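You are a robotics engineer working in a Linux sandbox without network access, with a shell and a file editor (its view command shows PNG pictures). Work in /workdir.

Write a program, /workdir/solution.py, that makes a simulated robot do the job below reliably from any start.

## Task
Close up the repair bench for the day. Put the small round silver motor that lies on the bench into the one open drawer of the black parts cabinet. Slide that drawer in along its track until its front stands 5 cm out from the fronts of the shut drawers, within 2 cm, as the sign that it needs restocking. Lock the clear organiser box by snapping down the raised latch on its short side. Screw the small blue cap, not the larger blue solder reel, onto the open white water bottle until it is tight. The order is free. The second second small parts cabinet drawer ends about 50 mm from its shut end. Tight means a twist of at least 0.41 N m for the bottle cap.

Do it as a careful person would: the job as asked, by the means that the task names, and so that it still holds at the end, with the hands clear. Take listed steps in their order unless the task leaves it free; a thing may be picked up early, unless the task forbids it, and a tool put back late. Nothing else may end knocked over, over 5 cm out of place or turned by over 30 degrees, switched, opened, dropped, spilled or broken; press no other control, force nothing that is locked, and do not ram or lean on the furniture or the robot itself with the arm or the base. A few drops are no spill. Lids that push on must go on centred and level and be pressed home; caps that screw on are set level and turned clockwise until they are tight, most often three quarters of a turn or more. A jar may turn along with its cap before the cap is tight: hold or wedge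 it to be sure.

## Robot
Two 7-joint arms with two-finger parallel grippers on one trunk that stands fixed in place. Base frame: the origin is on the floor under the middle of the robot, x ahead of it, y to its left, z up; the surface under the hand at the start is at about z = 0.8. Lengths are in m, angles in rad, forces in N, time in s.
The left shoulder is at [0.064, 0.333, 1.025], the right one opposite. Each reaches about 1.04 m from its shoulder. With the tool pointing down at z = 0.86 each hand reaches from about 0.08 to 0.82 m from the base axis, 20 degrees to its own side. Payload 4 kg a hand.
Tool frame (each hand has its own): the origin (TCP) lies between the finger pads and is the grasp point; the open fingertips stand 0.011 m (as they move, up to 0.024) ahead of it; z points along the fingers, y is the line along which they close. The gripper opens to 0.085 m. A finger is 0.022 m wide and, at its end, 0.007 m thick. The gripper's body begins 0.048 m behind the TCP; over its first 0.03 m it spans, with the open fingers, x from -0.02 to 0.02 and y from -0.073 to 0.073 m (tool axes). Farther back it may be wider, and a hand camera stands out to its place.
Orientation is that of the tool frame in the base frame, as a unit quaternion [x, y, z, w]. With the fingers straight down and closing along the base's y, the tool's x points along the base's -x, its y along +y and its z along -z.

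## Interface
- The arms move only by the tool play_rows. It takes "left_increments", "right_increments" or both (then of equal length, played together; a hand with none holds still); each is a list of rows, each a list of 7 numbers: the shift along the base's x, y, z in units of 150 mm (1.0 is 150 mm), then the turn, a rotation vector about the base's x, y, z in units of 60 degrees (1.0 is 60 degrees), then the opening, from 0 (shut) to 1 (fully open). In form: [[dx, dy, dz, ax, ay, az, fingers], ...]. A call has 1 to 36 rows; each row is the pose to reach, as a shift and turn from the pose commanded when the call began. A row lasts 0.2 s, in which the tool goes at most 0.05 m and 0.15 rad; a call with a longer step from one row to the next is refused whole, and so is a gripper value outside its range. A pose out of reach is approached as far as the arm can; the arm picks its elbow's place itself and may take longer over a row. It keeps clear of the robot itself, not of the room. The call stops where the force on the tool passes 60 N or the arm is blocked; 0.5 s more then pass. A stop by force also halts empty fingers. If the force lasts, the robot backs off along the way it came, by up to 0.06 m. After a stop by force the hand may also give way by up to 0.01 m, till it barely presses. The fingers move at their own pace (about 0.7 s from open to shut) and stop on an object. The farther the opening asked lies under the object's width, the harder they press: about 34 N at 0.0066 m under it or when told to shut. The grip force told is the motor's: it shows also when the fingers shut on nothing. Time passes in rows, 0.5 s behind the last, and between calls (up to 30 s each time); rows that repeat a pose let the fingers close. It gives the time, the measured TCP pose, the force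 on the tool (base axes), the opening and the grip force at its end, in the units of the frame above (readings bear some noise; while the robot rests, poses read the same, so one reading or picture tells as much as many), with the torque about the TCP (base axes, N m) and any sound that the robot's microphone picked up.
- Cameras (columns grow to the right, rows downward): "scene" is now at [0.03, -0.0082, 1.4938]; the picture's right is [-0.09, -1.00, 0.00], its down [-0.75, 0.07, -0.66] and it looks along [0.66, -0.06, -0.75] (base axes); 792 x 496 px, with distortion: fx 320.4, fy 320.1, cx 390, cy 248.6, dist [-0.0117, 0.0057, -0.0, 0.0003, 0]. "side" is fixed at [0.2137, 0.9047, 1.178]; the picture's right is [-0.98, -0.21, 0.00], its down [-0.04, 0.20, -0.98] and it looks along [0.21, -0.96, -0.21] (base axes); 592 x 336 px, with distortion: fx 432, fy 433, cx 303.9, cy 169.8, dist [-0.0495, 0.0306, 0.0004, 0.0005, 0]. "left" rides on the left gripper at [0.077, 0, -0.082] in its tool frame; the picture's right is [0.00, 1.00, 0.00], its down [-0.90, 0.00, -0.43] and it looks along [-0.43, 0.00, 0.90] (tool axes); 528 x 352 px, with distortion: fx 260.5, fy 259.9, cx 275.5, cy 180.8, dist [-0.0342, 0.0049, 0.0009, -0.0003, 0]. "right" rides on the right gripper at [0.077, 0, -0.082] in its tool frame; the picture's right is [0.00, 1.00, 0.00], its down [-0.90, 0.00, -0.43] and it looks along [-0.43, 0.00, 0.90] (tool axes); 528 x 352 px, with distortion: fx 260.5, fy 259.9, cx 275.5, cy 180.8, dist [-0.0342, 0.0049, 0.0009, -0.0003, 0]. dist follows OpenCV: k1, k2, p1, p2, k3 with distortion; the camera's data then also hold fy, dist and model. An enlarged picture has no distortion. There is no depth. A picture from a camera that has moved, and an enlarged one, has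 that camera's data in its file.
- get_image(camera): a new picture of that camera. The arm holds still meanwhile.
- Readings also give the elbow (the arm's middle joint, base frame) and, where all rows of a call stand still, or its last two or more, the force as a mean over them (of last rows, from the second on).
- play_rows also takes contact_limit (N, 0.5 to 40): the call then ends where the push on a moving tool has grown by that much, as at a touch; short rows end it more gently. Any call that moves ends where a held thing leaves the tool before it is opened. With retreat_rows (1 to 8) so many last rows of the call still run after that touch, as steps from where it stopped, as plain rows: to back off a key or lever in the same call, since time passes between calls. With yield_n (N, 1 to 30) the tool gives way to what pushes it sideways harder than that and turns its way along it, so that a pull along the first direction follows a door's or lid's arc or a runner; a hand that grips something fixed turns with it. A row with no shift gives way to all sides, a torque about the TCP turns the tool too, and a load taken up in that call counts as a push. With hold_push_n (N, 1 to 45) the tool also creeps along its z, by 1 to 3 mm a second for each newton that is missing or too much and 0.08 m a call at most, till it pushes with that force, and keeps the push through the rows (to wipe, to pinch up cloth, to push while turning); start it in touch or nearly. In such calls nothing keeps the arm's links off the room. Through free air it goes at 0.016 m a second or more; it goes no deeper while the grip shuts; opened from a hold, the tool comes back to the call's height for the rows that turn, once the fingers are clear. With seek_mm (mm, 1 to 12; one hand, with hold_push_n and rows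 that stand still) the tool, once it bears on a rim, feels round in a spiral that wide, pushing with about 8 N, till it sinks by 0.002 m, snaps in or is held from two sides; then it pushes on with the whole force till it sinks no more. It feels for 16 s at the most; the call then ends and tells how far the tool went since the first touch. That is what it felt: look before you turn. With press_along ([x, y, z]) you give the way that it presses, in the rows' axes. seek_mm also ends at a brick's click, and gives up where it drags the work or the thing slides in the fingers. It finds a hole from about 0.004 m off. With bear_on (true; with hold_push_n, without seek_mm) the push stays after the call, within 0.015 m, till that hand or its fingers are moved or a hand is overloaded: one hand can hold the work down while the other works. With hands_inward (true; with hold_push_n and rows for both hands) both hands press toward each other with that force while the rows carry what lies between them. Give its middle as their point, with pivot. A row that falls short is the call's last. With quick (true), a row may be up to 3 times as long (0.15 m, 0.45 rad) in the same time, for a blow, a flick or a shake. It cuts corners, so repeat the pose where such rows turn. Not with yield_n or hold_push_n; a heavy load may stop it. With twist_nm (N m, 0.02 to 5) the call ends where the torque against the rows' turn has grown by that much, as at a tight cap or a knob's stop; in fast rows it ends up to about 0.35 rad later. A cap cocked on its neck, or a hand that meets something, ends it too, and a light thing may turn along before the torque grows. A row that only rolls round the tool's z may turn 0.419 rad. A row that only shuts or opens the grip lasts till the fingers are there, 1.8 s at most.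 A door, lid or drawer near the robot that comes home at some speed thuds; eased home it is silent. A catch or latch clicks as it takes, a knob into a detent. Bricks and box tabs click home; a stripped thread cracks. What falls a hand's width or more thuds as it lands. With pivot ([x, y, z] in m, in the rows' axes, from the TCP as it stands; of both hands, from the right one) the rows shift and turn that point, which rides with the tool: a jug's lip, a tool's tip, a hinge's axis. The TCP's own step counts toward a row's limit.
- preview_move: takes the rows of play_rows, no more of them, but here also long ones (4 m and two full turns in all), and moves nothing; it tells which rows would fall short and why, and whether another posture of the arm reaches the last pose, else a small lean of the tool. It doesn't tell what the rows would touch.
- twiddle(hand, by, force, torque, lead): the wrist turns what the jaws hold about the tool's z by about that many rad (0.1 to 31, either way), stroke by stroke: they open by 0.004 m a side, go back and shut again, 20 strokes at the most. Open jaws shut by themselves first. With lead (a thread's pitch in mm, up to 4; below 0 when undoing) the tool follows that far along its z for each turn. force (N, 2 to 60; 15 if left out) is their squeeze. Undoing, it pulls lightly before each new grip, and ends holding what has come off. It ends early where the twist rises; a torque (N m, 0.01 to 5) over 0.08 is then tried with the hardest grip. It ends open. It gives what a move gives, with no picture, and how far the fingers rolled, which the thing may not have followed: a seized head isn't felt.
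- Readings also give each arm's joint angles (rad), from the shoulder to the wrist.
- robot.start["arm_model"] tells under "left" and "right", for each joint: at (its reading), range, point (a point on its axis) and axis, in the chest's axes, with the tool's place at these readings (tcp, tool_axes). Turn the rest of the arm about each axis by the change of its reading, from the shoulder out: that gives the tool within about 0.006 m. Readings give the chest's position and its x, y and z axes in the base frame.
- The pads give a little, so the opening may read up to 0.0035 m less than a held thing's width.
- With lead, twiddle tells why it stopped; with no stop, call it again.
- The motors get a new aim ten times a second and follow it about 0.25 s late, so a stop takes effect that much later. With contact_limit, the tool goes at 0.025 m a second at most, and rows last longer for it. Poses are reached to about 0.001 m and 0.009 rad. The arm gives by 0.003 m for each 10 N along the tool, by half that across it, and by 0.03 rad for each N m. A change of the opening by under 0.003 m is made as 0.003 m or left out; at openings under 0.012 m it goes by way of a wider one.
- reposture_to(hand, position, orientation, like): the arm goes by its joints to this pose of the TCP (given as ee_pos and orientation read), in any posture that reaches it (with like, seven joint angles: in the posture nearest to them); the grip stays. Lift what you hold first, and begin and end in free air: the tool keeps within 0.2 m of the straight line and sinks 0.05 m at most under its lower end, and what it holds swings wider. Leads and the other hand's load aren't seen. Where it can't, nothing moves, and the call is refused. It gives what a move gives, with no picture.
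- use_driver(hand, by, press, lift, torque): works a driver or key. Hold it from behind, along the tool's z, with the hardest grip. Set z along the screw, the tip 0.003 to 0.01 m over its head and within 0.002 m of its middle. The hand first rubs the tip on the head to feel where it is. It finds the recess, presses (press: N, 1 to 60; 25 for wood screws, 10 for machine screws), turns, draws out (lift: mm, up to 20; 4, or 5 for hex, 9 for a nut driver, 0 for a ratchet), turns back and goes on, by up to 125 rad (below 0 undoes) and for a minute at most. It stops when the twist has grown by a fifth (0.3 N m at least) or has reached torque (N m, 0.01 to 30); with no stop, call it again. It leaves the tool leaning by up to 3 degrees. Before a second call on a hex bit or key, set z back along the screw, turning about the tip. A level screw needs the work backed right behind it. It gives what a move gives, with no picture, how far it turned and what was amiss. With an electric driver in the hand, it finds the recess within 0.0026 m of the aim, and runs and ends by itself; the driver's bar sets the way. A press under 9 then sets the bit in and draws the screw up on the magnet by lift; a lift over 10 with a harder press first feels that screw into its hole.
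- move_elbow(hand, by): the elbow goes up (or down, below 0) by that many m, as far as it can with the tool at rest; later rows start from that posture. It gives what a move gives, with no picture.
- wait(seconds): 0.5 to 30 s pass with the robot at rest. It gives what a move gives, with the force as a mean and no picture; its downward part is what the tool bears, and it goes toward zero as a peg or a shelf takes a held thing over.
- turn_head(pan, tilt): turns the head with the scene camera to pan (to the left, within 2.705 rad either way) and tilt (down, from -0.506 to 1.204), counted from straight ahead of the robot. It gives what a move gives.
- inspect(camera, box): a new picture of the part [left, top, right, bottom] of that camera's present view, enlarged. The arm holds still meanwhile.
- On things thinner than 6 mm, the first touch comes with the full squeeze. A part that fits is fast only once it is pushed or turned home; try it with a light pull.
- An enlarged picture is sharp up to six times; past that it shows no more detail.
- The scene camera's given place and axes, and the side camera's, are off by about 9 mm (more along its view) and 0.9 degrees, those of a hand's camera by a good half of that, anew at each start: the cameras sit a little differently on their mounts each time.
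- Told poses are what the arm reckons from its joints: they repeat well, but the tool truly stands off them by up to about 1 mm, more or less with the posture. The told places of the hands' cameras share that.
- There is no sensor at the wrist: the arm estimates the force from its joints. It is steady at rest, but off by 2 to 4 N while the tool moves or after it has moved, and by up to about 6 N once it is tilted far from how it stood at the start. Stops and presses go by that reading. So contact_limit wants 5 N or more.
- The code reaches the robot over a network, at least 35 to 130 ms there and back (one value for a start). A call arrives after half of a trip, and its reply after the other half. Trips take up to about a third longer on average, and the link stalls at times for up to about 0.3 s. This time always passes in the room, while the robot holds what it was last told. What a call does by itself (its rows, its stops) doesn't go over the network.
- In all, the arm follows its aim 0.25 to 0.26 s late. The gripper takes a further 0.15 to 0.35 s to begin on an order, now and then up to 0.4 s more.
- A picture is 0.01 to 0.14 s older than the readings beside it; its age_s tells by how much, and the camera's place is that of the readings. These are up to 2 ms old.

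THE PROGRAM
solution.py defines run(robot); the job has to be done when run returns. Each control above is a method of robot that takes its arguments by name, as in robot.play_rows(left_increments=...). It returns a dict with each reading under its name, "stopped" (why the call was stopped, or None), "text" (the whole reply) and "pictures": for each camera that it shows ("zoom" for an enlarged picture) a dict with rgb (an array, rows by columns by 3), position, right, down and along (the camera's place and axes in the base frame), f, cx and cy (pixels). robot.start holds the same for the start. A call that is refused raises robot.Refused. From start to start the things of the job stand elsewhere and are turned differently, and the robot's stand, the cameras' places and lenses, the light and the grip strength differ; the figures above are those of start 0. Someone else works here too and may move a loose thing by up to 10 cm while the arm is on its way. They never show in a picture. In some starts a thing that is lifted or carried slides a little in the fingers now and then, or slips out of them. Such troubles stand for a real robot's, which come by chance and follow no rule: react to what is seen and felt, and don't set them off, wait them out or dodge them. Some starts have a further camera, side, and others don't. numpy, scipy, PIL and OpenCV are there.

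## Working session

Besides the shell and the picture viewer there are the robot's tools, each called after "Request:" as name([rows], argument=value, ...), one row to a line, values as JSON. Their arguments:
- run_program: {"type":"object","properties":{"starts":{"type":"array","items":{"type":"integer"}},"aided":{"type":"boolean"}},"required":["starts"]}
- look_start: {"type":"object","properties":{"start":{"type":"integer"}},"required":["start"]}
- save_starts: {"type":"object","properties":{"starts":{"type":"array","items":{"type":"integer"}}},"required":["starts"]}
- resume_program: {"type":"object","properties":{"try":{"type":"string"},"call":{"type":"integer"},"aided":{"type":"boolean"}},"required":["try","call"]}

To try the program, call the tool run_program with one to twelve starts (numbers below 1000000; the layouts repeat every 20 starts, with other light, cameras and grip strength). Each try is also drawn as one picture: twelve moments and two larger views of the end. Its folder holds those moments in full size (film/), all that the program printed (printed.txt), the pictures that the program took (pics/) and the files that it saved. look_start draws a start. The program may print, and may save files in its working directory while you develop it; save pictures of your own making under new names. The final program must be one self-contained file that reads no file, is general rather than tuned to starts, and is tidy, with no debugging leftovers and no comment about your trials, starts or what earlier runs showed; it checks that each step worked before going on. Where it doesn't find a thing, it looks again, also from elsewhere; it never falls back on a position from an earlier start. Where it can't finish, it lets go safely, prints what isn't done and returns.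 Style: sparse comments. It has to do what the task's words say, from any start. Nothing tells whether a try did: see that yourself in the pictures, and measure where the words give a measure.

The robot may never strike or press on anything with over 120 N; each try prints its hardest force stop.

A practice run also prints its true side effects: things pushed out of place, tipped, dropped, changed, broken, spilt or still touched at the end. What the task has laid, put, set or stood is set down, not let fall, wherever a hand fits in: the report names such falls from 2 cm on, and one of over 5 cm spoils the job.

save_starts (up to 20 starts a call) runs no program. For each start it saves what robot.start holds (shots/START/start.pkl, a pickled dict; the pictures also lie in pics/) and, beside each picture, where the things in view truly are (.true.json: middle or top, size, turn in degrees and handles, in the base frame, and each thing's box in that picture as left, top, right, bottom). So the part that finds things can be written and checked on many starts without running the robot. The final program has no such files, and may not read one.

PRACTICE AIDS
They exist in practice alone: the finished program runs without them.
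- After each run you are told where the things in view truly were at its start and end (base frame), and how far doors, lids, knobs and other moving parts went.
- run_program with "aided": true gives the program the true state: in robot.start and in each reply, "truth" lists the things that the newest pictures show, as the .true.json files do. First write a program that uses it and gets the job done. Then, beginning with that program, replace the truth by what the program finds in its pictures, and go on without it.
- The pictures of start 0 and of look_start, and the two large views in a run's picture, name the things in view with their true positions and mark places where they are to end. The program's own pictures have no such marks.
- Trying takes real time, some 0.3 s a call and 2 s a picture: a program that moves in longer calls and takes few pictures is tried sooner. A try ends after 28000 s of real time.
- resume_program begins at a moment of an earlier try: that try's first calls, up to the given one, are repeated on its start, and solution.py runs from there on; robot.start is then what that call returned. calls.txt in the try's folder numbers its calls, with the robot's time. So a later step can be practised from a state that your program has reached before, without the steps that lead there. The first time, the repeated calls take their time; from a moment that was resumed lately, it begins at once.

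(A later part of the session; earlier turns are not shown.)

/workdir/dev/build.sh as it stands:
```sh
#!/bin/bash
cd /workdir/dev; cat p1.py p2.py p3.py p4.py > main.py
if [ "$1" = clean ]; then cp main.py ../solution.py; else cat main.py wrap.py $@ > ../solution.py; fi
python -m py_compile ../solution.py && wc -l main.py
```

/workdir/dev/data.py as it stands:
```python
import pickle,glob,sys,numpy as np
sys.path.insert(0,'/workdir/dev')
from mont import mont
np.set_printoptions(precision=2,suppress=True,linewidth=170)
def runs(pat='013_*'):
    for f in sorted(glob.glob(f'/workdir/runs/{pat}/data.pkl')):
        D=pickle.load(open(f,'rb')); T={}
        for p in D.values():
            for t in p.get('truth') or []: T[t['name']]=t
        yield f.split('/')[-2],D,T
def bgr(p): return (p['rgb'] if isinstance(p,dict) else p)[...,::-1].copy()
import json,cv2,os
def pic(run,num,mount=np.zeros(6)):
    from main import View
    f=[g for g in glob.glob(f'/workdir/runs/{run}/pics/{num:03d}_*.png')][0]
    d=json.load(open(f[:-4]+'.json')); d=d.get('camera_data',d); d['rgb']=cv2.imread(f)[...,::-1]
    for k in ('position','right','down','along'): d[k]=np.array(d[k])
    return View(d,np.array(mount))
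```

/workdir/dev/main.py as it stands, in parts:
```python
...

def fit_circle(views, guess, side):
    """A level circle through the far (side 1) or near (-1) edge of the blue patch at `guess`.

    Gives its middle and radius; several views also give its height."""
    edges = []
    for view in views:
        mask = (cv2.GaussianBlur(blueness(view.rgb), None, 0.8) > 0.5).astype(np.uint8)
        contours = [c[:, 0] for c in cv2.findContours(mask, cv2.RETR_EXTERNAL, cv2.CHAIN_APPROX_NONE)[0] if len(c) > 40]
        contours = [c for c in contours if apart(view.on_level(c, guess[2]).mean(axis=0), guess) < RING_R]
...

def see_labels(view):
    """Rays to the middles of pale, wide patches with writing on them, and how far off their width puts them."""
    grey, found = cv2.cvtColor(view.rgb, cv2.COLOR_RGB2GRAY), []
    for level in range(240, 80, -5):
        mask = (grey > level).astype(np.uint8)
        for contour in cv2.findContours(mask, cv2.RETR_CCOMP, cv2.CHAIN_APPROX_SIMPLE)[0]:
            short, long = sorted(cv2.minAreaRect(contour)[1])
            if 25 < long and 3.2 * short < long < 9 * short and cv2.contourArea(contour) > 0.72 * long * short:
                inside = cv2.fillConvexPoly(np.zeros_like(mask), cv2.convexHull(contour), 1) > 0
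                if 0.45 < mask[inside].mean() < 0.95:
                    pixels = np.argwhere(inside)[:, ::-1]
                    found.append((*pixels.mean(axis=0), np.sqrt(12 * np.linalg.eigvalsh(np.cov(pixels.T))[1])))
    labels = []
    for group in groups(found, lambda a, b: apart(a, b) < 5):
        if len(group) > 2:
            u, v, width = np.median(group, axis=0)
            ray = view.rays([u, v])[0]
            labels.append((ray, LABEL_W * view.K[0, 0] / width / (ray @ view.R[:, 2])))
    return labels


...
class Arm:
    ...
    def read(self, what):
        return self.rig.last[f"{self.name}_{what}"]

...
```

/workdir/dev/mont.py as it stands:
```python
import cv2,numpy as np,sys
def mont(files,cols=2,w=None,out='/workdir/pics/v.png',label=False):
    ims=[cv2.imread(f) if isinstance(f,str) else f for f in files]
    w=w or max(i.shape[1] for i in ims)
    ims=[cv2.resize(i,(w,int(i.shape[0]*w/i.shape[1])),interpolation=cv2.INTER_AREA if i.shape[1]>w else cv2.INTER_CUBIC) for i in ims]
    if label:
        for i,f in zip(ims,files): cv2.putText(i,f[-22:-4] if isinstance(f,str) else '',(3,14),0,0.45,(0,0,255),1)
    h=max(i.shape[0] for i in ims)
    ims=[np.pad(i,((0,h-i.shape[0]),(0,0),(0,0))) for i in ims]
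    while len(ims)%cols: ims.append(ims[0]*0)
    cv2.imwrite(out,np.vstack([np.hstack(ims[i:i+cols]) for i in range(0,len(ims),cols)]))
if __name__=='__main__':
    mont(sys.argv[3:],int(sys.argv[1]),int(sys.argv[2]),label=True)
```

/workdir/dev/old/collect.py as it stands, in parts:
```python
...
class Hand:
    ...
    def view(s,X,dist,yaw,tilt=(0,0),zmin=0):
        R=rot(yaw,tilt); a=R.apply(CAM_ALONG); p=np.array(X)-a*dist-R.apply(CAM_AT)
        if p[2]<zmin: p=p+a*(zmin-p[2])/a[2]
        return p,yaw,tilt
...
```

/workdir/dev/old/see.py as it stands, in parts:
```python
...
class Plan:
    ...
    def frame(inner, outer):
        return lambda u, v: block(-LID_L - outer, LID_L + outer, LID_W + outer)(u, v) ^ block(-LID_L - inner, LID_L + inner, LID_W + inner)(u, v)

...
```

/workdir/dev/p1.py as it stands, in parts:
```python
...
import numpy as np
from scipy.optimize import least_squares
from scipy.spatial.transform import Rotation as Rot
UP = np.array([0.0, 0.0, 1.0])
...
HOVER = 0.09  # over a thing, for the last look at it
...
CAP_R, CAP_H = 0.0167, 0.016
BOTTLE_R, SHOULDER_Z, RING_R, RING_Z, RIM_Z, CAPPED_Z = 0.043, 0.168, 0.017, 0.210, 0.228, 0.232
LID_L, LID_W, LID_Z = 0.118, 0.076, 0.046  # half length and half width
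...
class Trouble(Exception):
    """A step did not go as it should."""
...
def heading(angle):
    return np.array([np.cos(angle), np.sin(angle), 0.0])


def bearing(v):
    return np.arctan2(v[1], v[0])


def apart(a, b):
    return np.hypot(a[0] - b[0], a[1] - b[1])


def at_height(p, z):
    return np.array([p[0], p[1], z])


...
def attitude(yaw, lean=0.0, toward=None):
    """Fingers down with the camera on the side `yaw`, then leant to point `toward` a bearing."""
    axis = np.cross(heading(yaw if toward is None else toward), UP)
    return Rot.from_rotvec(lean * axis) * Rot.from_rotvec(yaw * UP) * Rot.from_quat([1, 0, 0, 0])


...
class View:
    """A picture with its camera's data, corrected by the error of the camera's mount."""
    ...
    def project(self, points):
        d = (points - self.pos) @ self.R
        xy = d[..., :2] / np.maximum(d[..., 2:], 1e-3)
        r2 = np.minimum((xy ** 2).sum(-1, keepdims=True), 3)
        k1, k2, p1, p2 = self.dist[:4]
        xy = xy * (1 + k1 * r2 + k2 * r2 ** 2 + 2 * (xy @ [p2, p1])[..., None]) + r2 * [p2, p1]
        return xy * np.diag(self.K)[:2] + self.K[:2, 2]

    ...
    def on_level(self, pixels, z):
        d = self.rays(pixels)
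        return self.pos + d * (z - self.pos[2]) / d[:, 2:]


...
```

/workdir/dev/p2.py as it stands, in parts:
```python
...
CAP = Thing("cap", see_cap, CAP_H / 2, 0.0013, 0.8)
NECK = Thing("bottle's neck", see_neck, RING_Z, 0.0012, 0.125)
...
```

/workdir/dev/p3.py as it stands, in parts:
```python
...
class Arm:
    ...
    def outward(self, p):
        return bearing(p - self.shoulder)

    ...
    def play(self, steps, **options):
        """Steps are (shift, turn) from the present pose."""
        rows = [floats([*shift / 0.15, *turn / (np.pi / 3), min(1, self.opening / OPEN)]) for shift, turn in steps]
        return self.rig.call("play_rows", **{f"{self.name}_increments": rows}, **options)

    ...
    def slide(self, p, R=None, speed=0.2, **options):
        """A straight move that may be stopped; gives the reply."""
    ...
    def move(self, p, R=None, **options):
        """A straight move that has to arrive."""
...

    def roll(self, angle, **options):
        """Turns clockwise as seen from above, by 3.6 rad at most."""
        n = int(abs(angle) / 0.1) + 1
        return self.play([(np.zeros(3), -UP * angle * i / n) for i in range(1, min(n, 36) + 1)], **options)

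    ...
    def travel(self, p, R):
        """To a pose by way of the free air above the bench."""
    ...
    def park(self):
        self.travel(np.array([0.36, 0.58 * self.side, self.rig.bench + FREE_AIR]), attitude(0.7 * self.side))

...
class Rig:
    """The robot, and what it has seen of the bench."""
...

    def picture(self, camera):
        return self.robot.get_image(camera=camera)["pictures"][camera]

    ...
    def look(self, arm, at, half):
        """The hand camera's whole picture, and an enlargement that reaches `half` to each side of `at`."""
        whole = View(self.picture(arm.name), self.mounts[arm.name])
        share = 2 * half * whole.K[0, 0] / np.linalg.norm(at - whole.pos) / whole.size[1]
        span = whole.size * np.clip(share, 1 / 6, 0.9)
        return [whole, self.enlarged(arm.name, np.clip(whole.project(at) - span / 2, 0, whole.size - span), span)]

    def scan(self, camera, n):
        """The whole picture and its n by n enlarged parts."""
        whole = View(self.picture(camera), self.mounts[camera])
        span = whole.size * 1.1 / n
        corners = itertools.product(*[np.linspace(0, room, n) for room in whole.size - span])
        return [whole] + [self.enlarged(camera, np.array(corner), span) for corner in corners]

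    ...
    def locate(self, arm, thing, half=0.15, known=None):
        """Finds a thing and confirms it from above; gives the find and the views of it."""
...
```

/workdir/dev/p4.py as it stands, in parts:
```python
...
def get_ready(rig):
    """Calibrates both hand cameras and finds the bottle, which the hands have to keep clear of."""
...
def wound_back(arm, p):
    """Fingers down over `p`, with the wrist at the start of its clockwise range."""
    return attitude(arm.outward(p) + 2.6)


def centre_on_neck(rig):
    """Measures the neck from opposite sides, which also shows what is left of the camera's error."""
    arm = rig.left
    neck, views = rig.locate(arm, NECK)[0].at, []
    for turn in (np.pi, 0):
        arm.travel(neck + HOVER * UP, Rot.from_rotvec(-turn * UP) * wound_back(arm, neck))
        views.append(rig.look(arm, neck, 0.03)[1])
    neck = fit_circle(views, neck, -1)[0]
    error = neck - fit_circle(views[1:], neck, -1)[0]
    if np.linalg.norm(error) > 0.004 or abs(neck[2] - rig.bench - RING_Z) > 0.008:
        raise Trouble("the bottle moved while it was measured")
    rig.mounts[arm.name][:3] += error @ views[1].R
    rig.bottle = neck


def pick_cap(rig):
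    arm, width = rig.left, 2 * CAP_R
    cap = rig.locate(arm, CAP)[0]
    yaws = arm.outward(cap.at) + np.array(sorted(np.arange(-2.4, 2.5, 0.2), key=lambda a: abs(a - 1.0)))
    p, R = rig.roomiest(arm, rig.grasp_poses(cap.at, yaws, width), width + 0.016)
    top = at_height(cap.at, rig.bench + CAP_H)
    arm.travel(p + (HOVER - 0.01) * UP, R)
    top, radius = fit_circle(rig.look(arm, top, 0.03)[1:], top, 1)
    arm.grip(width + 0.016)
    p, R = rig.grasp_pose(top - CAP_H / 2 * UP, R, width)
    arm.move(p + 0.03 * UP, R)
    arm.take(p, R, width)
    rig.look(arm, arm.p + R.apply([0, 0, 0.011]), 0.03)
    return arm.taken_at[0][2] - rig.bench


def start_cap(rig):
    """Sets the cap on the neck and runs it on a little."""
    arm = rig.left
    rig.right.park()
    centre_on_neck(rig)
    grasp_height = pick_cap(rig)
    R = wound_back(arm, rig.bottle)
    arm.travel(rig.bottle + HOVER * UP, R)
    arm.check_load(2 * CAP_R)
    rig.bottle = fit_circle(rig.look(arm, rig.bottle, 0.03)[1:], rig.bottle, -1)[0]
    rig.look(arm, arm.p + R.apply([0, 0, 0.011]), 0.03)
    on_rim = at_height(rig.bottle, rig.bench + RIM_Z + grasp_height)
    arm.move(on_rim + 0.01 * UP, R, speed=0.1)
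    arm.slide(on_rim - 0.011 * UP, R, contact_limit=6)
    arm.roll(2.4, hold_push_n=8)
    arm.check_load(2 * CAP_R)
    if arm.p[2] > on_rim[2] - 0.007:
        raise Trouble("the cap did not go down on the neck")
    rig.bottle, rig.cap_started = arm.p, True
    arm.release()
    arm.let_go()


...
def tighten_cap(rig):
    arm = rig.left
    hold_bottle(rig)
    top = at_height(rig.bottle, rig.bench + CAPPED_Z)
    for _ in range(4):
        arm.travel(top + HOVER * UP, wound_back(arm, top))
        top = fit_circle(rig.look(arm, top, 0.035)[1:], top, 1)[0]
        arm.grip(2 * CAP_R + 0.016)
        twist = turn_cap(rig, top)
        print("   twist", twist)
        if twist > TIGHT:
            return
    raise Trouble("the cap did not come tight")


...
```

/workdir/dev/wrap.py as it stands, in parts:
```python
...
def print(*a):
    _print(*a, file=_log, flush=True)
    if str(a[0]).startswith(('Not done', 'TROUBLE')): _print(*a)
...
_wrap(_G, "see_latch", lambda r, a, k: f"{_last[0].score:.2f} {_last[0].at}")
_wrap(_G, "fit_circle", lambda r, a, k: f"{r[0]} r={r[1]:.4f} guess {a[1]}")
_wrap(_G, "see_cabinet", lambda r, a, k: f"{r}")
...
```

View /workdir/pics/v.png

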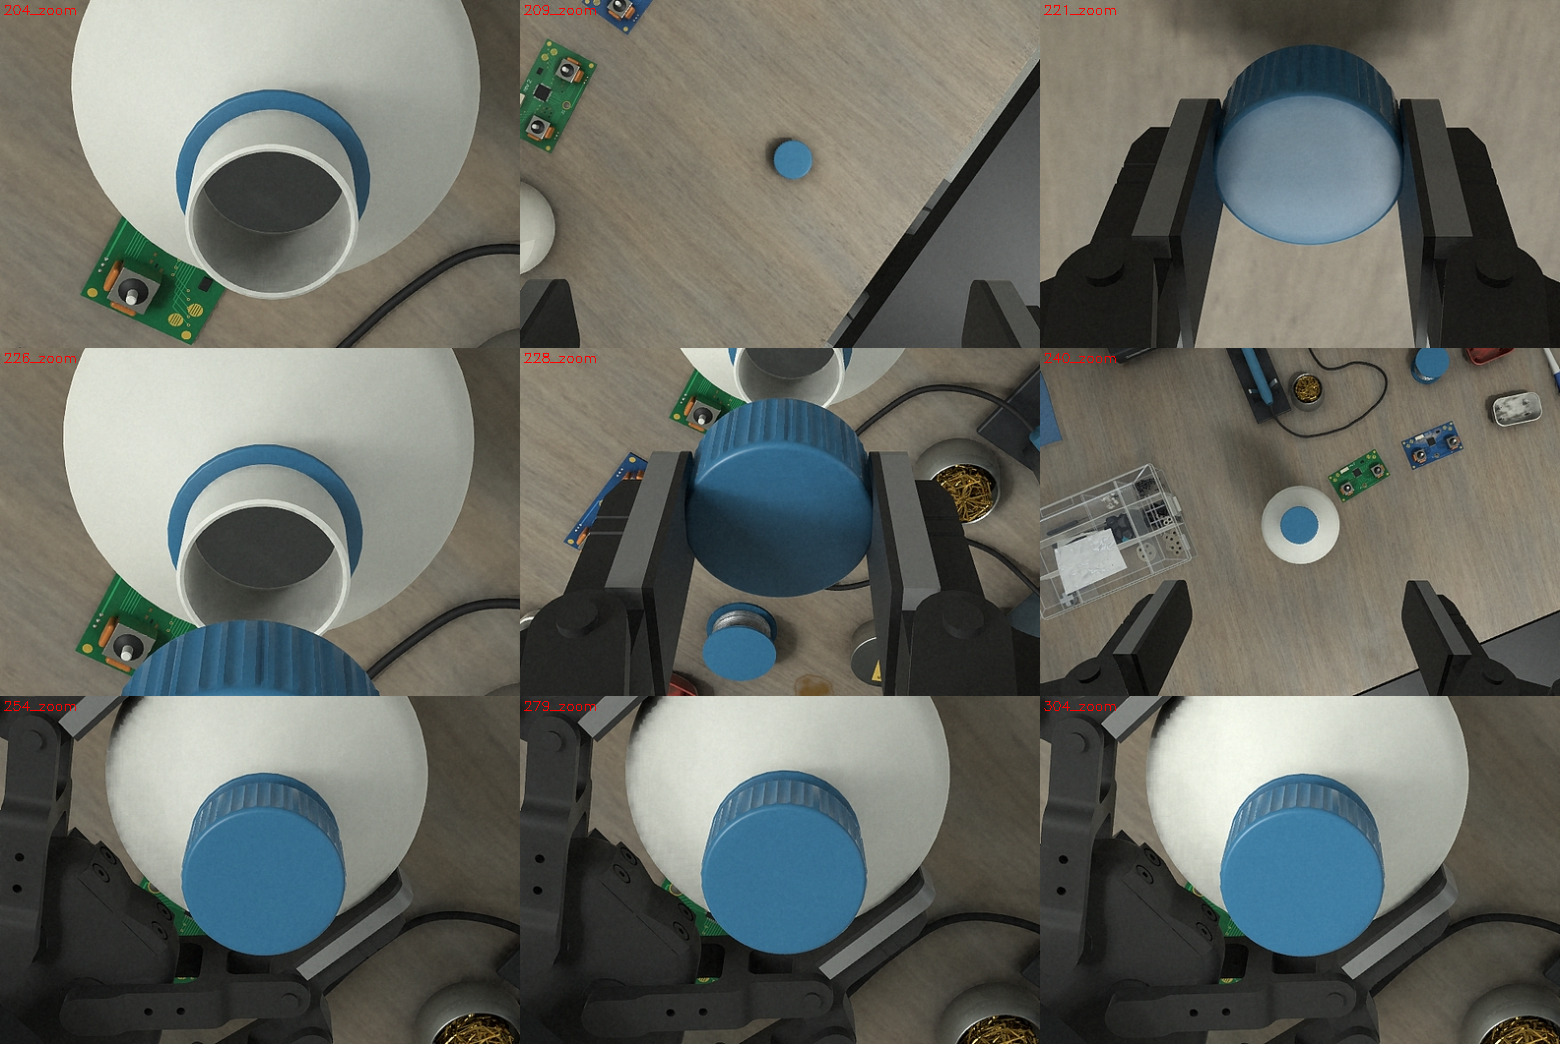

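```bash
cd /workdir/dev; python - <<'E'
p=open('p2.py').read()
a=p.index("def fit_circle"); b=p.index("def see_labels")
p=p[:a]+'''def fit_circle(view, guess, side, arc=1.45):
    """The middle of the level blue circle near `guess`, from its far (side 1) or near (-1) edge."""
    blue = cv2.GaussianBlur(view.rgb[..., 2] - view.rgb[..., 0].astype(np.float32), None, 1.2)
    spokes = np.array([heading(bearing(side * (guess - view.pos)) + a) for a in np.linspace(-arc, arc, 60)])
    x = np.array([guess[0], guess[1], CAP_R])
    for reach in (0.012, 0.006, 0.002, 0.001):
        points = at_height(x, guess[2]) + spokes[:, None] * (x[2] + np.arange(-reach, reach, 0.00005))[:, None]
        profiles = cv2.remap(blue, view.project(points).astype(np.float32), None, cv2.INTER_LINEAR)
        falls = -gaussian_filter1d(profiles, 4, order=1, mode="nearest")
        edge = points[np.arange(len(spokes)), falls.argmax(axis=1), :2]
        x = least_squares(lambda x: np.r_[np.linalg.norm(edge - x[:2], axis=1) - x[2], (x[2] - CAP_R) * reach * 300],
                          x, loss="cauchy", f_scale=reach / 8, x_scale=0.001).x
    on_circle = np.abs(np.linalg.norm(edge - x[:2], axis=1) - x[2]) < 0.0003
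    if np.mean(on_circle & (profiles[:, 0] - profiles[:, -1] > 12)) < 0.7 or abs(x[2] - CAP_R) > 0.0015:
        raise Trouble("a blue edge is not where it was seen before")
    _dbg[:] = x[2], on_circle.mean(), np.median(profiles[:, 0] - profiles[:, -1])
    return at_height(x, guess[2])


_dbg = [0, 0, 0]


'''+p[b:]
open('p2.py','w').write(p)
p=open('p1.py').read()
p=p.replace("from scipy.optimize","from scipy.ndimage import gaussian_filter1d\nfrom scipy.optimize")
open('p1.py','w').write(p)
E
./build.sh; cat /workdir/runs/017_start45/pics/204_zoom.json | head -c 600; echo
cat > t_fit.py <<'E'
import re,glob,sys
from data import *
import main
from main import *
np.set_printoptions(precision=2,suppress=True,linewidth=170)
rng=np.random.default_rng(0)
for run in sorted(glob.glob('/workdir/runs/01[67]_*')):
    run=run.split('/')[-1]; log=open(f'/workdir/runs/{run}/log.txt').read()
    mount=np.array(re.search(r'calibrate \[(.*?)\]',log).group(1).split(),float)
    bench=np.mean([float(x) for x in re.findall(r'calibrate \[.*?\] ([\d.]+)',log)])
    looks=re.findall(r'look (\w+) (\w+) t=',log)
    pics=sorted(glob.glob(f'/workdir/runs/{run}/pics/*.png')); names=[p.split('/')[-1][:-4] for p in pics]
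    pairs=[int(b[:3]) for a,b,c in zip(names,names[1:],names[2:]+['']) if a[4:] in('left','right') and b[4:]=='zoom' and c[4:]!='zoom']
    assert len(pairs)==len(looks),(len(pairs),len(looks))
    prev=None; out=[]
    for (arm,who),n in zip(looks,pairs):
        kind=who+('2' if prev==who and who!='centre_on_neck' else ''); prev=who
        if kind not in('centre_on_neck','pick_cap','pick_cap2','start_cap','start_cap2','tighten_cap'): continue
        v=pic(run,n,mount); v0=pic(run,n)
        tcpz=v0.pos[2]-0.082
        z={'centre_on_neck':bench+RING_Z,'start_cap':bench+RING_Z,'pick_cap':bench+CAP_H,'tighten_cap':bench+CAPPED_Z}.get(kind,tcpz-0.0105)
        g=v.on_level(v.size/2,z)[0]; side=-1 if kind in('centre_on_neck','start_cap') else 1
        arc=1.1 if kind[-1]=='2' else 1.45
        try:
            m=fit_circle(v,g,side,arc); d=list(main._dbg)
            sp=[]
            for k in range(6):
                try: sp.append(apart(fit_circle(v,g+0.008*heading(k*1.05),side,arc),m))
                except Trouble: sp.append(0.099)
            if kind[-1]=='2': m=(m-v.pos)@v.R
            out.append(f"{kind:15s} {m*1000} r={d[0]*1000:.2f} on={d[1]:.2f} c={d[2]:.0f} spread {max(sp)*1000:.2f}")
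        except Trouble as t: out.append(f"{kind} {n} FAIL")
    print(run); print('\n'.join(out))
E
timeout 300 python t_fit.py
```

```text
935 main.py
{"position": [0.445, 0.2158, 1.1813], "right": [0.803, 0.596, -0.0001], "down": [0.5387, -0.7257, 0.428], "along": [0.255, -0.3437, -0.9038], "f": 1123.9, "cx": 292.1, "cy": 213.1, "age_s": 0.022}
016_start20
centre_on_neck  [ 442.04  170.32 1010.8 ] r=16.92 on=1.00 c=62 spread 0.05
centre_on_neck  [ 442.27  171.09 1010.8 ] r=16.82 on=1.00 c=94 spread 0.03
pick_cap        [321.07 -39.66 816.8 ] r=16.48 on=1.00 c=93 spread 0.01
pick_cap2       [  4.06  33.33 110.33] r=16.38 on=1.00 c=84 spread 0.02
start_cap       [ 442.44  171.08 1010.8 ] r=16.83 on=1.00 c=93 spread 0.03
start_cap2      [  4.04  33.2  109.81] r=16.23 on=1.00 c=59 spread 0.04
tighten_cap     [ 442.06  171.17 1032.8 ] r=16.57 on=1.00 c=95 spread 0.04
016_start41
centre_on_neck  [ 553.96  223.51 1010.9 ] r=17.07 on=1.00 c=62 spread 0.04
centre_on_neck  [ 555.89  223.69 1010.9 ] r=17.01 on=1.00 c=88 spread 0.02
pick_cap        [320.33   8.96 816.9 ] r=16.69 on=1.00 c=100 spread 0.01
pick_cap2       [ -0.54  32.02 122.15] r=16.75 on=1.00 c=88 spread 0.03
start_cap       [ 555.88  223.6  1010.9 ] r=16.99 on=1.00 c=90 spread 0.04
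start_cap2      [ -0.58  32.3  122.6 ] r=16.56 on=1.00 c=49 spread 0.05
016_start42
centre_on_neck  [ 412.5   335.95 1008.95] r=17.29 on=1.00 c=69 spread 0.03
centre_on_neck  [ 414.48  336.09 1008.95] r=17.25 on=1.00 c=92 spread 0.04
pick_cap        [371.05   9.31 814.95] r=16.86 on=1.00 c=103 spread 0.02
pick_cap2       [  0.54  30.65 125.12] r=17.04 on=1.00 c=82 spread 0.02
start_cap       [ 414.74  335.93 1008.95] r=17.24 on=1.00 c=93 spread 0.04
start_cap2 234 FAIL
tighten_cap     [ 415.32  335.77 1030.95] r=16.95 on=1.00 c=111 spread 0.01
017_start41
centre_on_neck  [ 553.98  223.86 1010.5 ] r=17.09 on=1.00 c=71 spread 0.05
centre_on_neck  [ 556.09  223.12 1010.5 ] r=17.06 on=1.00 c=97 spread 0.02
pick_cap        [320.15   9.04 816.5 ] r=16.70 on=1.00 c=102 spread 0.02
pick_cap2       [ -0.57  32.29 122.73] r=16.70 on=1.00 c=82 spread 0.08
start_cap       [ 556.31  223.13 1010.5 ] r=17.05 on=1.00 c=88 spread 0.01
start_cap2      [ -0.65  32.36 122.5 ] r=16.36 on=1.00 c=47 spread 0.03
tighten_cap     [ 556.69  222.68 1032.5 ] r=16.88 on=1.00 c=107 spread 0.02
017_start42
centre_on_neck  [ 412.59  336.78 1008.6 ] r=17.24 on=1.00 c=66 spread 0.04
centre_on_neck  [ 414.53  335.44 1008.6 ] r=17.17 on=1.00 c=88 spread 0.03
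pick_cap        [370.49   9.81 814.6 ] r=16.80 on=1.00 c=102 spread 0.02
pick_cap2       [  0.54  32.11 124.3 ] r=17.05 on=1.00 c=82 spread 0.04
start_cap       [ 414.57  335.57 1008.6 ] r=17.18 on=1.00 c=95 spread 0.04
start_cap2      [  0.61  32.18 124.49] r=16.98 on=1.00 c=80 spread 0.04
tighten_cap     [ 416.33  335.4  1030.6 ] r=16.99 on=1.00 c=109 spread 0.02
017_start43
centre_on_neck  [ 567.69  186.24 1010.2 ] r=17.10 on=1.00 c=58 spread 0.01
centre_on_neck  [ 568.81  186.27 1010.2 ] r=17.01 on=1.00 c=87 spread 0.02
pick_cap        [370.86 -39.6  816.2 ] r=16.67 on=1.00 c=96 spread 0.02
pick_cap2       [ -7.29  30.6  126.55] r=16.66 on=1.00 c=85 spread 0.08
start_cap       [ 568.85  186.01 1010.2 ] r=17.05 on=1.00 c=93 spread 0.02
start_cap2      [ -7.25  30.48 126.25] r=16.55 on=1.00 c=63 spread 99.00
tighten_cap     [ 569.5   186.73 1032.2 ] r=16.71 on=1.00 c=120 spread 0.03
017_start44
centre_on_neck  [ 332.98   85.26 1009.7 ] r=17.11 on=1.00 c=74 spread 0.02
centre_on_neck  [ 334.89   83.06 1009.7 ] r=17.02 on=1.00 c=86 spread 0.02
pick_cap        [319.56 -39.52 815.7 ] r=16.68 on=1.00 c=86 spread 0.02
pick_cap2       [ -3.51  23.75 114.67] r=16.70 on=1.00 c=70 spread 0.09
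start_cap       [ 334.91   83.06 1009.7 ] r=17.03 on=1.00 c=91 spread 0.01
start_cap2      [ -3.6   23.77 114.67] r=16.58 on=1.00 c=86 spread 0.03
tighten_cap     [ 334.56   83.53 1031.7 ] r=16.64 on=1.00 c=96 spread 0.01
017_start45
centre_on_neck  [ 490.05  155.33 1011.35] r=16.99 on=1.00 c=61 spread 0.03
centre_on_neck  [ 492.29  155.29 1011.35] r=16.92 on=1.00 c=85 spread 0.02
pick_cap        [320.27 -41.99 817.35] r=16.55 on=1.00 c=81 spread 0.01
pick_cap2       [ -3.83  27.94 123.84] r=16.62 on=1.00 c=74 spread 0.04
start_cap       [ 492.37  155.14 1011.35] r=16.92 on=1.00 c=85 spread 0.04
start_cap2      [ -3.85  28.   123.51] r=16.46 on=1.00 c=51 spread 0.03
tighten_cap     [ 493.41  155.28 1033.35] r=16.56 on=1.00 c=86 spread 0.01
tighten_cap     [ 492.39  155.6  1033.35] r=16.57 on=1.00 c=88 spread 0.02
tighten_cap     [ 493.42  155.05 1033.35] r=16.56 on=1.00 c=97 spread 0.01
017_start46
centre_on_neck  [ 274.51  332.66 1009.4 ] r=16.92 on=1.00 c=65 spread 0.05
centre_on_neck  [ 276.52  333.01 1009.4 ] r=16.88 on=1.00 c=83 spread 0.04
pick_cap        [318.61 -40.94 815.4 ] r=16.51 on=1.00 c=94 spread 0.02
pick_cap2       [  2.8   26.35 120.39] r=16.48 on=1.00 c=91 spread 0.07
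start_cap       [ 276.48  332.93 1009.4 ] r=16.88 on=1.00 c=89 spread 0.04
start_cap2      [  2.82  26.29 120.08] r=16.31 on=1.00 c=69 spread 0.02
centre_on_neck  [ 274.35  332.76 1009.4 ] r=16.94 on=1.00 c=56 spread 0.04
centre_on_neck  [ 276.2   333.09 1009.4 ] r=16.85 on=1.00 c=90 spread 0.03
pick_cap        [318.81 -40.52 815.4 ] r=16.52 on=1.00 c=94 spread 0.02
pick_cap2       [  2.81  26.52 120.62] r=16.47 on=1.00 c=90 spread 0.07
start_cap       [ 276.14  332.98 1009.4 ] r=16.86 on=1.00 c=84 spread 0.03
start_cap2      [  2.83  26.19 119.7 ] r=16.30 on=1.00 c=72 spread 0.06
tighten_cap     [ 276.81  334.67 1031.4 ] r=16.59 on=1.00 c=104 spread 0.01
```

```bash
cd /workdir/dev; python - <<'E'
p=open('p1.py').read()
p=p.replace("0.043, 0.168, 0.017, 0.210, 0.228, 0.232","0.043, 0.168, 0.017, 0.2115, 0.228, 0.232")
open('p1.py','w').write(p)
p=open('p2.py').read()
p=p.replace('''    _dbg[:] = x[2], on_circle.mean(), np.median(profiles[:, 0] - profiles[:, -1])
''','').replace('''_dbg = [0, 0, 0]


''','')
open('p2.py','w').write(p)
p=open('p3.py').read()
p=p.replace('''    def scan(self, camera, n):''','''    def circle(self, arm, guess, side, **options):
        return fit_circle(self.look(arm, guess, 0.035)[1], guess, side, **options)

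    def scan(self, camera, n):''')
p=p.replace('''    def roll(self, angle''','''    def settle(self, p, R):
        """Moves until the hand stands right at `p`."""
        for _ in range(4):
            self.move(p, R, speed=0.1)
            if apart(p, self.p) < 0.0003:
                return

    def roll(self, angle''')
open('p3.py','w').write(p)
p=open('p4.py').read()
a=p.index("def centre_on_neck"); b=p.index("def pick_cap")
p=p[:a]+'''def centre_on_neck(rig):
    """Measures the neck from opposite sides, which also shows what is left of the camera's error."""
    arm = rig.left
    neck, seen = rig.locate(arm, NECK)[0].at, []
    for turn in (np.pi, 0):
        arm.travel(neck + HOVER * UP, Rot.from_rotvec(-turn * UP) * wound_back(arm, neck))
        seen.append(rig.circle(arm, neck, -1))
    error = (seen[0] - seen[1]) / 2
    if np.linalg.norm(error) > 0.0035:
        raise Trouble("the bottle moved while it was measured")
    rig.shift_camera(arm, error)
    rig.bottle = seen[1] + error


'''+p[b:]
p=p.replace("top, radius = fit_circle(rig.look(arm, top, 0.03)[1:], top, 1)","top = rig.circle(arm, top, 1)")
p=p.replace("fit_circle(rig.look(arm, rig.bottle, 0.03)[1:], rig.bottle, -1)[0]","rig.circle(arm, rig.bottle, -1)")
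p=p.replace("fit_circle(rig.look(arm, top, 0.035)[1:], top, 1)[0]","rig.circle(arm, top, 1)")
open('p4.py','w').write(p)
p=open('p3.py').read()
p=p.replace('''    def picture(self, camera):''','''    def shift_camera(self, arm, shift):
        """Corrects the place of a hand's camera by a shift in the base frame."""
        axes = self.robot.start["pictures"][arm.name]
        self.mounts[arm.name][:3] += View(self.picture(arm.name), np.zeros(6)).R.T @ shift

    def picture(self, camera):'''.replace('''        axes = self.robot.start["pictures"][arm.name]
''',''))
open('p3.py','w').write(p)
w=open('wrap.py').read()
w=w.replace('''f"{r[0]} r={r[1]:.4f} guess {a[1]}"''','''f"{r} guess {a[1]}"''')
open('wrap.py','w').write(w)
E
cat > x_seek.py <<'E'
def run(robot):
    rig = Rig(robot); arm = rig.left
    get_ready(rig); rig.right.park()
    centre_on_neck(rig)
    cap = rig.locate(arm, CAP)[0]; top = at_height(cap.at, rig.bench + CAP_H); seen = []
    for turn in (1.3, 1.3 - np.pi):
        arm.travel(top + HOVER * UP, attitude(arm.outward(top) + turn)); seen.append(rig.circle(arm, top, 1))
    print("BIAS in tool axes (seen - true)", arm.R.inv().apply(seen[1] - seen[0]) * 500)
    grasp_height = pick_cap(rig)
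    for off in ((0, 0), (1, 0), (-1.5, 0), (0, 2), (-2, -2), (3, 0)):
        R = wound_back(arm, rig.bottle)
        arm.travel(rig.bottle + HOVER * UP, R)
        old = rig.bottle; rig.bottle = rig.circle(arm, rig.bottle, -1)
        print("OFF", off, "bottle moved", (rig.bottle - old) * 1000)
        on_rim = at_height(rig.bottle, rig.bench + RIM_Z + grasp_height) + np.array([*off, 0]) / 1000
        arm.settle(on_rim + 0.005 * UP, R)
        arm.slide(on_rim - 0.011 * UP, R, contact_limit=6)
        print("  contact", (arm.p - on_rim) * 1000)
        if arm.p[2] > on_rim[2] - 0.006:
            r = arm.play([(np.zeros(3), np.zeros(3))] * 5, hold_push_n=8, seek_mm=4)
            print("  after seek", (arm.p - at_height(rig.bottle, on_rim[2])) * 1000, r["text"][:330].replace("\n", " | "))
        arm.slide(arm.p + 0.03 * UP, contact_limit=6)
        if arm.last_stopped(): break
Arm.last_stopped = lambda self: self.rig.last["stopped"]
E
./build.sh x_seek.py
```

```text
944 main.py
```

Request:
run_program(starts=[46,41,45], aided=true)

```text
start 46: the program ran to its end; ended at 209 s after 108 calls; force stops 0; side effects: water bottle/cap is still touched; picture: runs/018_start46/film.png
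truly, at the start (base frame, m): rumble motor middle [0.473, -0.034, 0.81], turned -178.0 degrees; second second small parts cabinet drawer inside top [0.787, -0.282, 0.958], turned -90.0 degrees; second second small parts cabinet drawer middle [0.785, -0.282, 0.975], slid to 0.1248 (shut 0.0, open 0.125); organiser latch middle [0.597, 0.315, 0.845], turned to 80.0 degrees (shut 0.0, open 80.0); water bottle middle [0.276, 0.333, 0.914], turned 129.0 degrees; bottle cap middle [0.32, -0.04, 0.808], turned -90.0 degrees; circuit board middle [0.53, -0.09, 0.809], turned -90.0 degrees
truly, at the end (base frame, m): rumble motor middle [0.473, -0.034, 0.81], turned -178.0 degrees; second second small parts cabinet drawer inside top [0.787, -0.282, 0.958], turned -90.0 degrees; second second small parts cabinet drawer middle [0.785, -0.282, 0.975], slid to 0.1248 (shut 0.0, open 0.125); organiser latch middle [0.597, 0.315, 0.845], turned to 80.0 degrees (shut 0.0, open 80.0); water bottle middle [0.275, 0.333, 0.914], turned 129.0 degrees; bottle cap middle [0.275, 0.333, 1.027], turned 59.0 degrees; spray bottle trigger middle [0.615, -0.438, 1.025], turned to -0.0 degrees (shut 0.0, open 20.0); compartment divider middle [0.54, 0.391, 0.821], turned -90.0 degrees; large two-key contact pad middle [0.533, 0.362, 0.806], turned -90.0 degrees; wide four-key contact pad middle [0.545, 0.36, 0.803], turned -90.0 degrees; diamond four-key contact pad middle [0.551, 0.353, 0.805], turned -90.0 degrees; spray bottle middle [0.615, -0.475, 0.935], turned -90.0 degrees; round four-way contact pad middle [0.548, 0.407, 0.803], turned -90.0 degrees; glossy ribbed trigger middle [0.58, 0.407, 0.834], turned -90.0 degrees; flex film bag middle [0.559, 0.482, 0.841], its own corners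 [[0.534, 0.519, 0.842], [0.538, 0.442, 0.837], [0.577, 0.452, 0.842], [0.586, 0.516, 0.841]], 100% lying open; repair ticket middle [0.5, -0.48, 0.8], turned -90.0 degrees
truly, parts that move: second second small parts cabinet drawer slides from 0 (shut) to 125 (open) mm: 124.8 at the start, 124.8 to 124.8 on the way, 124.8 at the end; organiser latch turns from 0 (shut) to 80 (open) degrees: 80 at the start, 80 to 80 on the way, 80 at the end; spray bottle trigger turns from 0 (shut) to 20 (open) degrees: -0 at the start, -0 to -0 on the way, -0 at the end; organiser lid turns from 0 (shut) to 185 (open) degrees: -0 at the start, -0 to -0 on the way, -0 at the end; top second small parts cabinet drawer slides from 0 (shut) to 125 (open) mm: 0 at the start, 0 to 0 on the way, 0 at the end

start 41: the program ran to its end; ended at 197 s after 107 calls; force stops 0; side effects: water bottle/cap is still touched; picture: runs/018_start41/film.png
truly, at the start (base frame, m): rumble motor middle [0.423, -0.067, 0.81], turned -151.0 degrees; second second small parts cabinet drawer inside top [0.787, -0.232, 0.958], turned -90.0 degrees; second second small parts cabinet drawer middle [0.785, -0.232, 0.975], slid to 0.1248 (shut 0.0, open 0.125); organiser latch middle [0.597, 0.365, 0.845], turned to 80.0 degrees (shut 0.0, open 80.0); water bottle middle [0.555, 0.224, 0.914], turned -167.0 degrees; bottle cap middle [0.32, 0.01, 0.808], turned -90.0 degrees; spray bottle trigger middle [0.615, -0.388, 1.025], turned to -0.0 degrees (shut 0.0, open 20.0); circuit board middle [0.53, -0.04, 0.809], turned -90.0 degrees; rear cover middle [0.53, -0.18, 0.808], turned -101.0 degrees
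truly, at the end (base frame, m): rumble motor middle [0.423, -0.067, 0.81], turned -151.0 degrees; second second small parts cabinet drawer inside top [0.787, -0.232, 0.958], turned -90.0 degrees; second second small parts cabinet drawer middle [0.785, -0.232, 0.975], slid to 0.1248 (shut 0.0, open 0.125); organiser latch middle [0.597, 0.365, 0.845], turned to 80.0 degrees (shut 0.0, open 80.0); water bottle middle [0.555, 0.225, 0.914], turned -167.0 degrees; bottle cap middle [0.556, 0.225, 1.027], turned 40.0 degrees; circuit board middle [0.53, 0.09, 0.809], turned -82.0 degrees; brass wool middle [0.685, 0.116, 0.815], turned -70.0 degrees; soldering iron middle [0.773, 0.18, 0.838], turned -90.0 degrees; tip cleaner holder middle [0.685, 0.116, 0.811], turned -70.0 degrees; controller bumper middle [0.588, 0.392, 0.806], turned -90.0 degrees; diamond four-key contact pad middle [0.551, 0.403, 0.805], turned -90.0 degrees; domed trigger middle [0.61, 0.394, 0.806], turned -90.0 degrees; lipped trigger middle [0.597, 0.407, 0.806], turned -90.0 degrees; small two-key contact pad middle [0.582, 0.405, 0.803], turned -90.0 degrees; large two-key contact pad middle [0.533, 0.412, 0.806], turned -90.0 degrees
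truly, parts that move: second second small parts cabinet drawer slides from 0 (shut) to 125 (open) mm: 124.8 at the start, 124.8 to 124.8 on the way, 124.8 at the end; organiser latch turns from 0 (shut) to 80 (open) degrees: 80 at the start, 80 to 80 on the way, 80 at the end; spray bottle trigger turns from 0 (shut) to 20 (open) degrees: -0 at the start, -0 to -0 on the way, -0 at the end; organiser lid turns from 0 (shut) to 185 (open) degrees: -0 at the start, -0 to -0 on the way, -0 at the end

start 45: the program ran to its end; ended at 190 s after 107 calls; force stops 0; side effects: water bottle/cap is still touched; picture: runs/018_start45/film.png
truly, at the start (base frame, m): rumble motor middle [0.401, -0.424, 0.81], turned -145.0 degrees; second second small parts cabinet drawer inside top [0.787, -0.282, 0.958], turned -90.0 degrees; second second small parts cabinet drawer middle [0.785, -0.282, 0.975], slid to 0.1248 (shut 0.0, open 0.125); organiser latch middle [0.597, 0.315, 0.845], turned to 80.0 degrees (shut 0.0, open 80.0); water bottle middle [0.491, 0.156, 0.914], turned -172.0 degrees; bottle cap middle [0.32, -0.04, 0.808], turned -90.0 degrees; spray bottle trigger middle [0.615, -0.438, 1.025], turned to -0.0 degrees (shut 0.0, open 20.0); rear cover middle [0.53, -0.23, 0.808], turned -101.0 degrees
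truly, at the end (base frame, m): rumble motor middle [0.401, -0.424, 0.81], turned -145.0 degrees; second second small parts cabinet drawer inside top [0.787, -0.282, 0.958], turned -90.0 degrees; second second small parts cabinet drawer middle [0.785, -0.282, 0.975], slid to 0.1248 (shut 0.0, open 0.125); organiser latch middle [0.597, 0.315, 0.845], turned to 80.0 degrees (shut 0.0, open 80.0); water bottle middle [0.489, 0.156, 0.914], turned -172.0 degrees; bottle cap middle [0.49, 0.156, 1.027], turned 24.0 degrees; circuit board middle [0.53, 0.04, 0.809], turned -82.0 degrees; spray bottle trigger middle [0.615, -0.438, 1.025], turned to -0.0 degrees (shut 0.0, open 20.0); brass wool middle [0.685, 0.066, 0.815], turned -70.0 degrees; diamond four-key contact pad middle [0.551, 0.353, 0.805], turned -90.0 degrees; controller bumper middle [0.588, 0.342, 0.806], turned -90.0 degrees; large two-key contact pad middle [0.533, 0.362, 0.806], turned -90.0 degrees; tip cleaner holder middle [0.685, 0.066, 0.811], turned -70.0 degrees; wide four-key contact pad middle [0.545, 0.36, 0.803], turned -90.0 degrees; iron cord middle [0.669, 0.026, 0.806]; compartment divider middle [0.54, 0.391, 0.821], turned -90.0 degrees
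truly, parts that move: second second small parts cabinet drawer slides from 0 (shut) to 125 (open) mm: 124.8 at the start, 124.8 to 124.8 on the way, 124.8 at the end; organiser latch turns from 0 (shut) to 80 (open) degrees: 80 at the start, 80 to 80 on the way, 80 at the end; spray bottle trigger turns from 0 (shut) to 20 (open) degrees: -0 at the start, -0 to -0 on the way, -0 at the end; organiser lid turns from 0 (shut) to 185 (open) degrees: -0 at the start, -0 to -0 on the way, -0 at the end; top second small parts cabinet drawer slides from 0 (shut) to 125 (open) mm: 0 at the start, 0 to 0 on the way, 0 at the end
```

```bash
cd /workdir/runs; for s in 46 41 45; do echo == $s; grep "BIAS\|OFF\|contact \|after seek\|t=.*play_ l" 018_start$s/log.txt | cut -c1-400; done
```

```text
== 46
BIAS in tool axes (seen - true) [0.2978 0.0139 0.0003]
   t=171 play_ l {'contact_limit': 10} p=[ 0.3188 -0.0407  0.8259] w=0.0492 F=[-1.6, 0.8, 3.7] Tz=0.09 q7=-0.972  
OFF (0, 0) bottle moved [-0.0164 -0.0727  0.    ]
   t=189 play_ l {'contact_limit': 6} p=[0.2752 0.3325 1.054 ] w=0.0336 F=[0.0, 2.0, 3.6] Tz=0.05 q7=-2.573  stopped in row 1 (left hand): the force on the tool changed by as much as was asked; the c
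  contact [-0.0587 -0.3143 -0.1   ]
   t=207 play_ l {'hold_push_n': 8, 'seek_mm': 4} p=[0.2767 0.3317 1.0444] w=0.0336 F=[-0.8, -1.2, 2.7] Tz=0.19 q7=-2.592  stopped in row 5 (left hand): it sank and bears again, or is held from two sides; the comm
  after seek [ 1.4413 -1.1143 -9.7   ] time: 207.4 | left_ee_pos: [0.2767, 0.3317, 1.0444] | left_orientation: [0.257, 0.966, -0.001, 0.0] | left_wrist_force: [-0.8, -1.2, 2.7] | left_mean force: [-0.5, -0.3, 9.42] | left_wrist_torque: [0.08, -0.22, 0.19] | left_gripper_width: 0.0336 | left_grasp_force: 35.0 | left_joint angles: [-0.061, -0.206, -0.035, 2.042, -0.009, 1.306, -2.592]
   t=208 play_ l {'contact_limit': 6} p=[0.2764 0.3319 1.0453] w=0.0336 F=[-0.5, -0.7, 2.0] Tz=-0.08 q7=-2.592  stopped in row 1 (left hand): the force on the tool changed by as much as was asked; the c
== 41
BIAS in tool axes (seen - true) [0.3499 0.1658 0.0011]
   t=174 play_ l {'contact_limit': 10} p=[0.321  0.0099 0.8262] w=0.0492 F=[-0.8, -0.4, -0.6] Tz=0.2 q7=-1.005  
OFF (0, 0) bottle moved [0.033  0.2698 0.    ]
   t=192 play_ l {'contact_limit': 6} p=[0.5551 0.2237 1.054 ] w=0.0333 F=[-0.2, -0.7, 2.0] Tz=0.12 q7=-2.58  stopped in row 1 (left hand): the force on the tool changed by as much as was asked; the c
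  contact [-0.0418 -0.1208 -0.2   ]
   t=196 play_ l {'hold_push_n': 8, 'seek_mm': 4} p=[0.5559 0.2261 1.0446] w=0.0333 F=[-2.2, -1.2, 0.3] Tz=0.09 q7=-2.573  stopped in row 5 (left hand): it sank and bears again, or is held from two sides; the comm
  after seek [ 0.7582  2.2792 -9.6   ] time: 196.2 | left_ee_pos: [0.5559, 0.2261, 1.0446] | left_orientation: [0.37, 0.929, 0.0, 0.001] | left_wrist_force: [-2.2, -1.2, 0.3] | left_mean force: [-1.07, -0.9, 7.03] | left_wrist_torque: [0.36, -0.22, 0.09] | left_gripper_width: 0.0333 | left_grasp_force: 36.3 | left_joint angles: [0.229, 0.48, 0.042, 1.23, -0.021, 1.429, -2.573] | left_
   t=197 play_ l {'contact_limit': 6} p=[0.5553 0.226  1.0453] w=0.0333 F=[-1.3, -0.4, -0.4] Tz=0.13 q7=-2.571  stopped in row 1 (left hand): the force on the tool changed by as much as was asked; the c
== 45
BIAS in tool axes (seen - true) [ 0.2915 -0.0138 -0.0002]
   t=170 play_ l {'contact_limit': 10} p=[ 0.3195 -0.0413  0.8278] w=0.0492 F=[-0.2, -0.2, 1.3] Tz=0.13 q7=-0.99  
OFF (0, 0) bottle moved [1.7806 0.1797 0.    ]
   t=188 play_ l {'contact_limit': 6} p=[0.4912 0.1558 1.046 ] w=0.0333 F=[0.7, -0.5, 3.8] Tz=-0.03 q7=-2.581  
  contact [ 0.2194  0.4203 -9.9   ]
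   t=190 play_ l {'contact_limit': 6} p=[0.4907 0.156  1.0465] w=0.0333 F=[-0.9, 0.6, -0.6] Tz=-0.05 q7=-2.581  stopped in row 1 (left hand): the force on the tool changed by as much as was asked; the c
```

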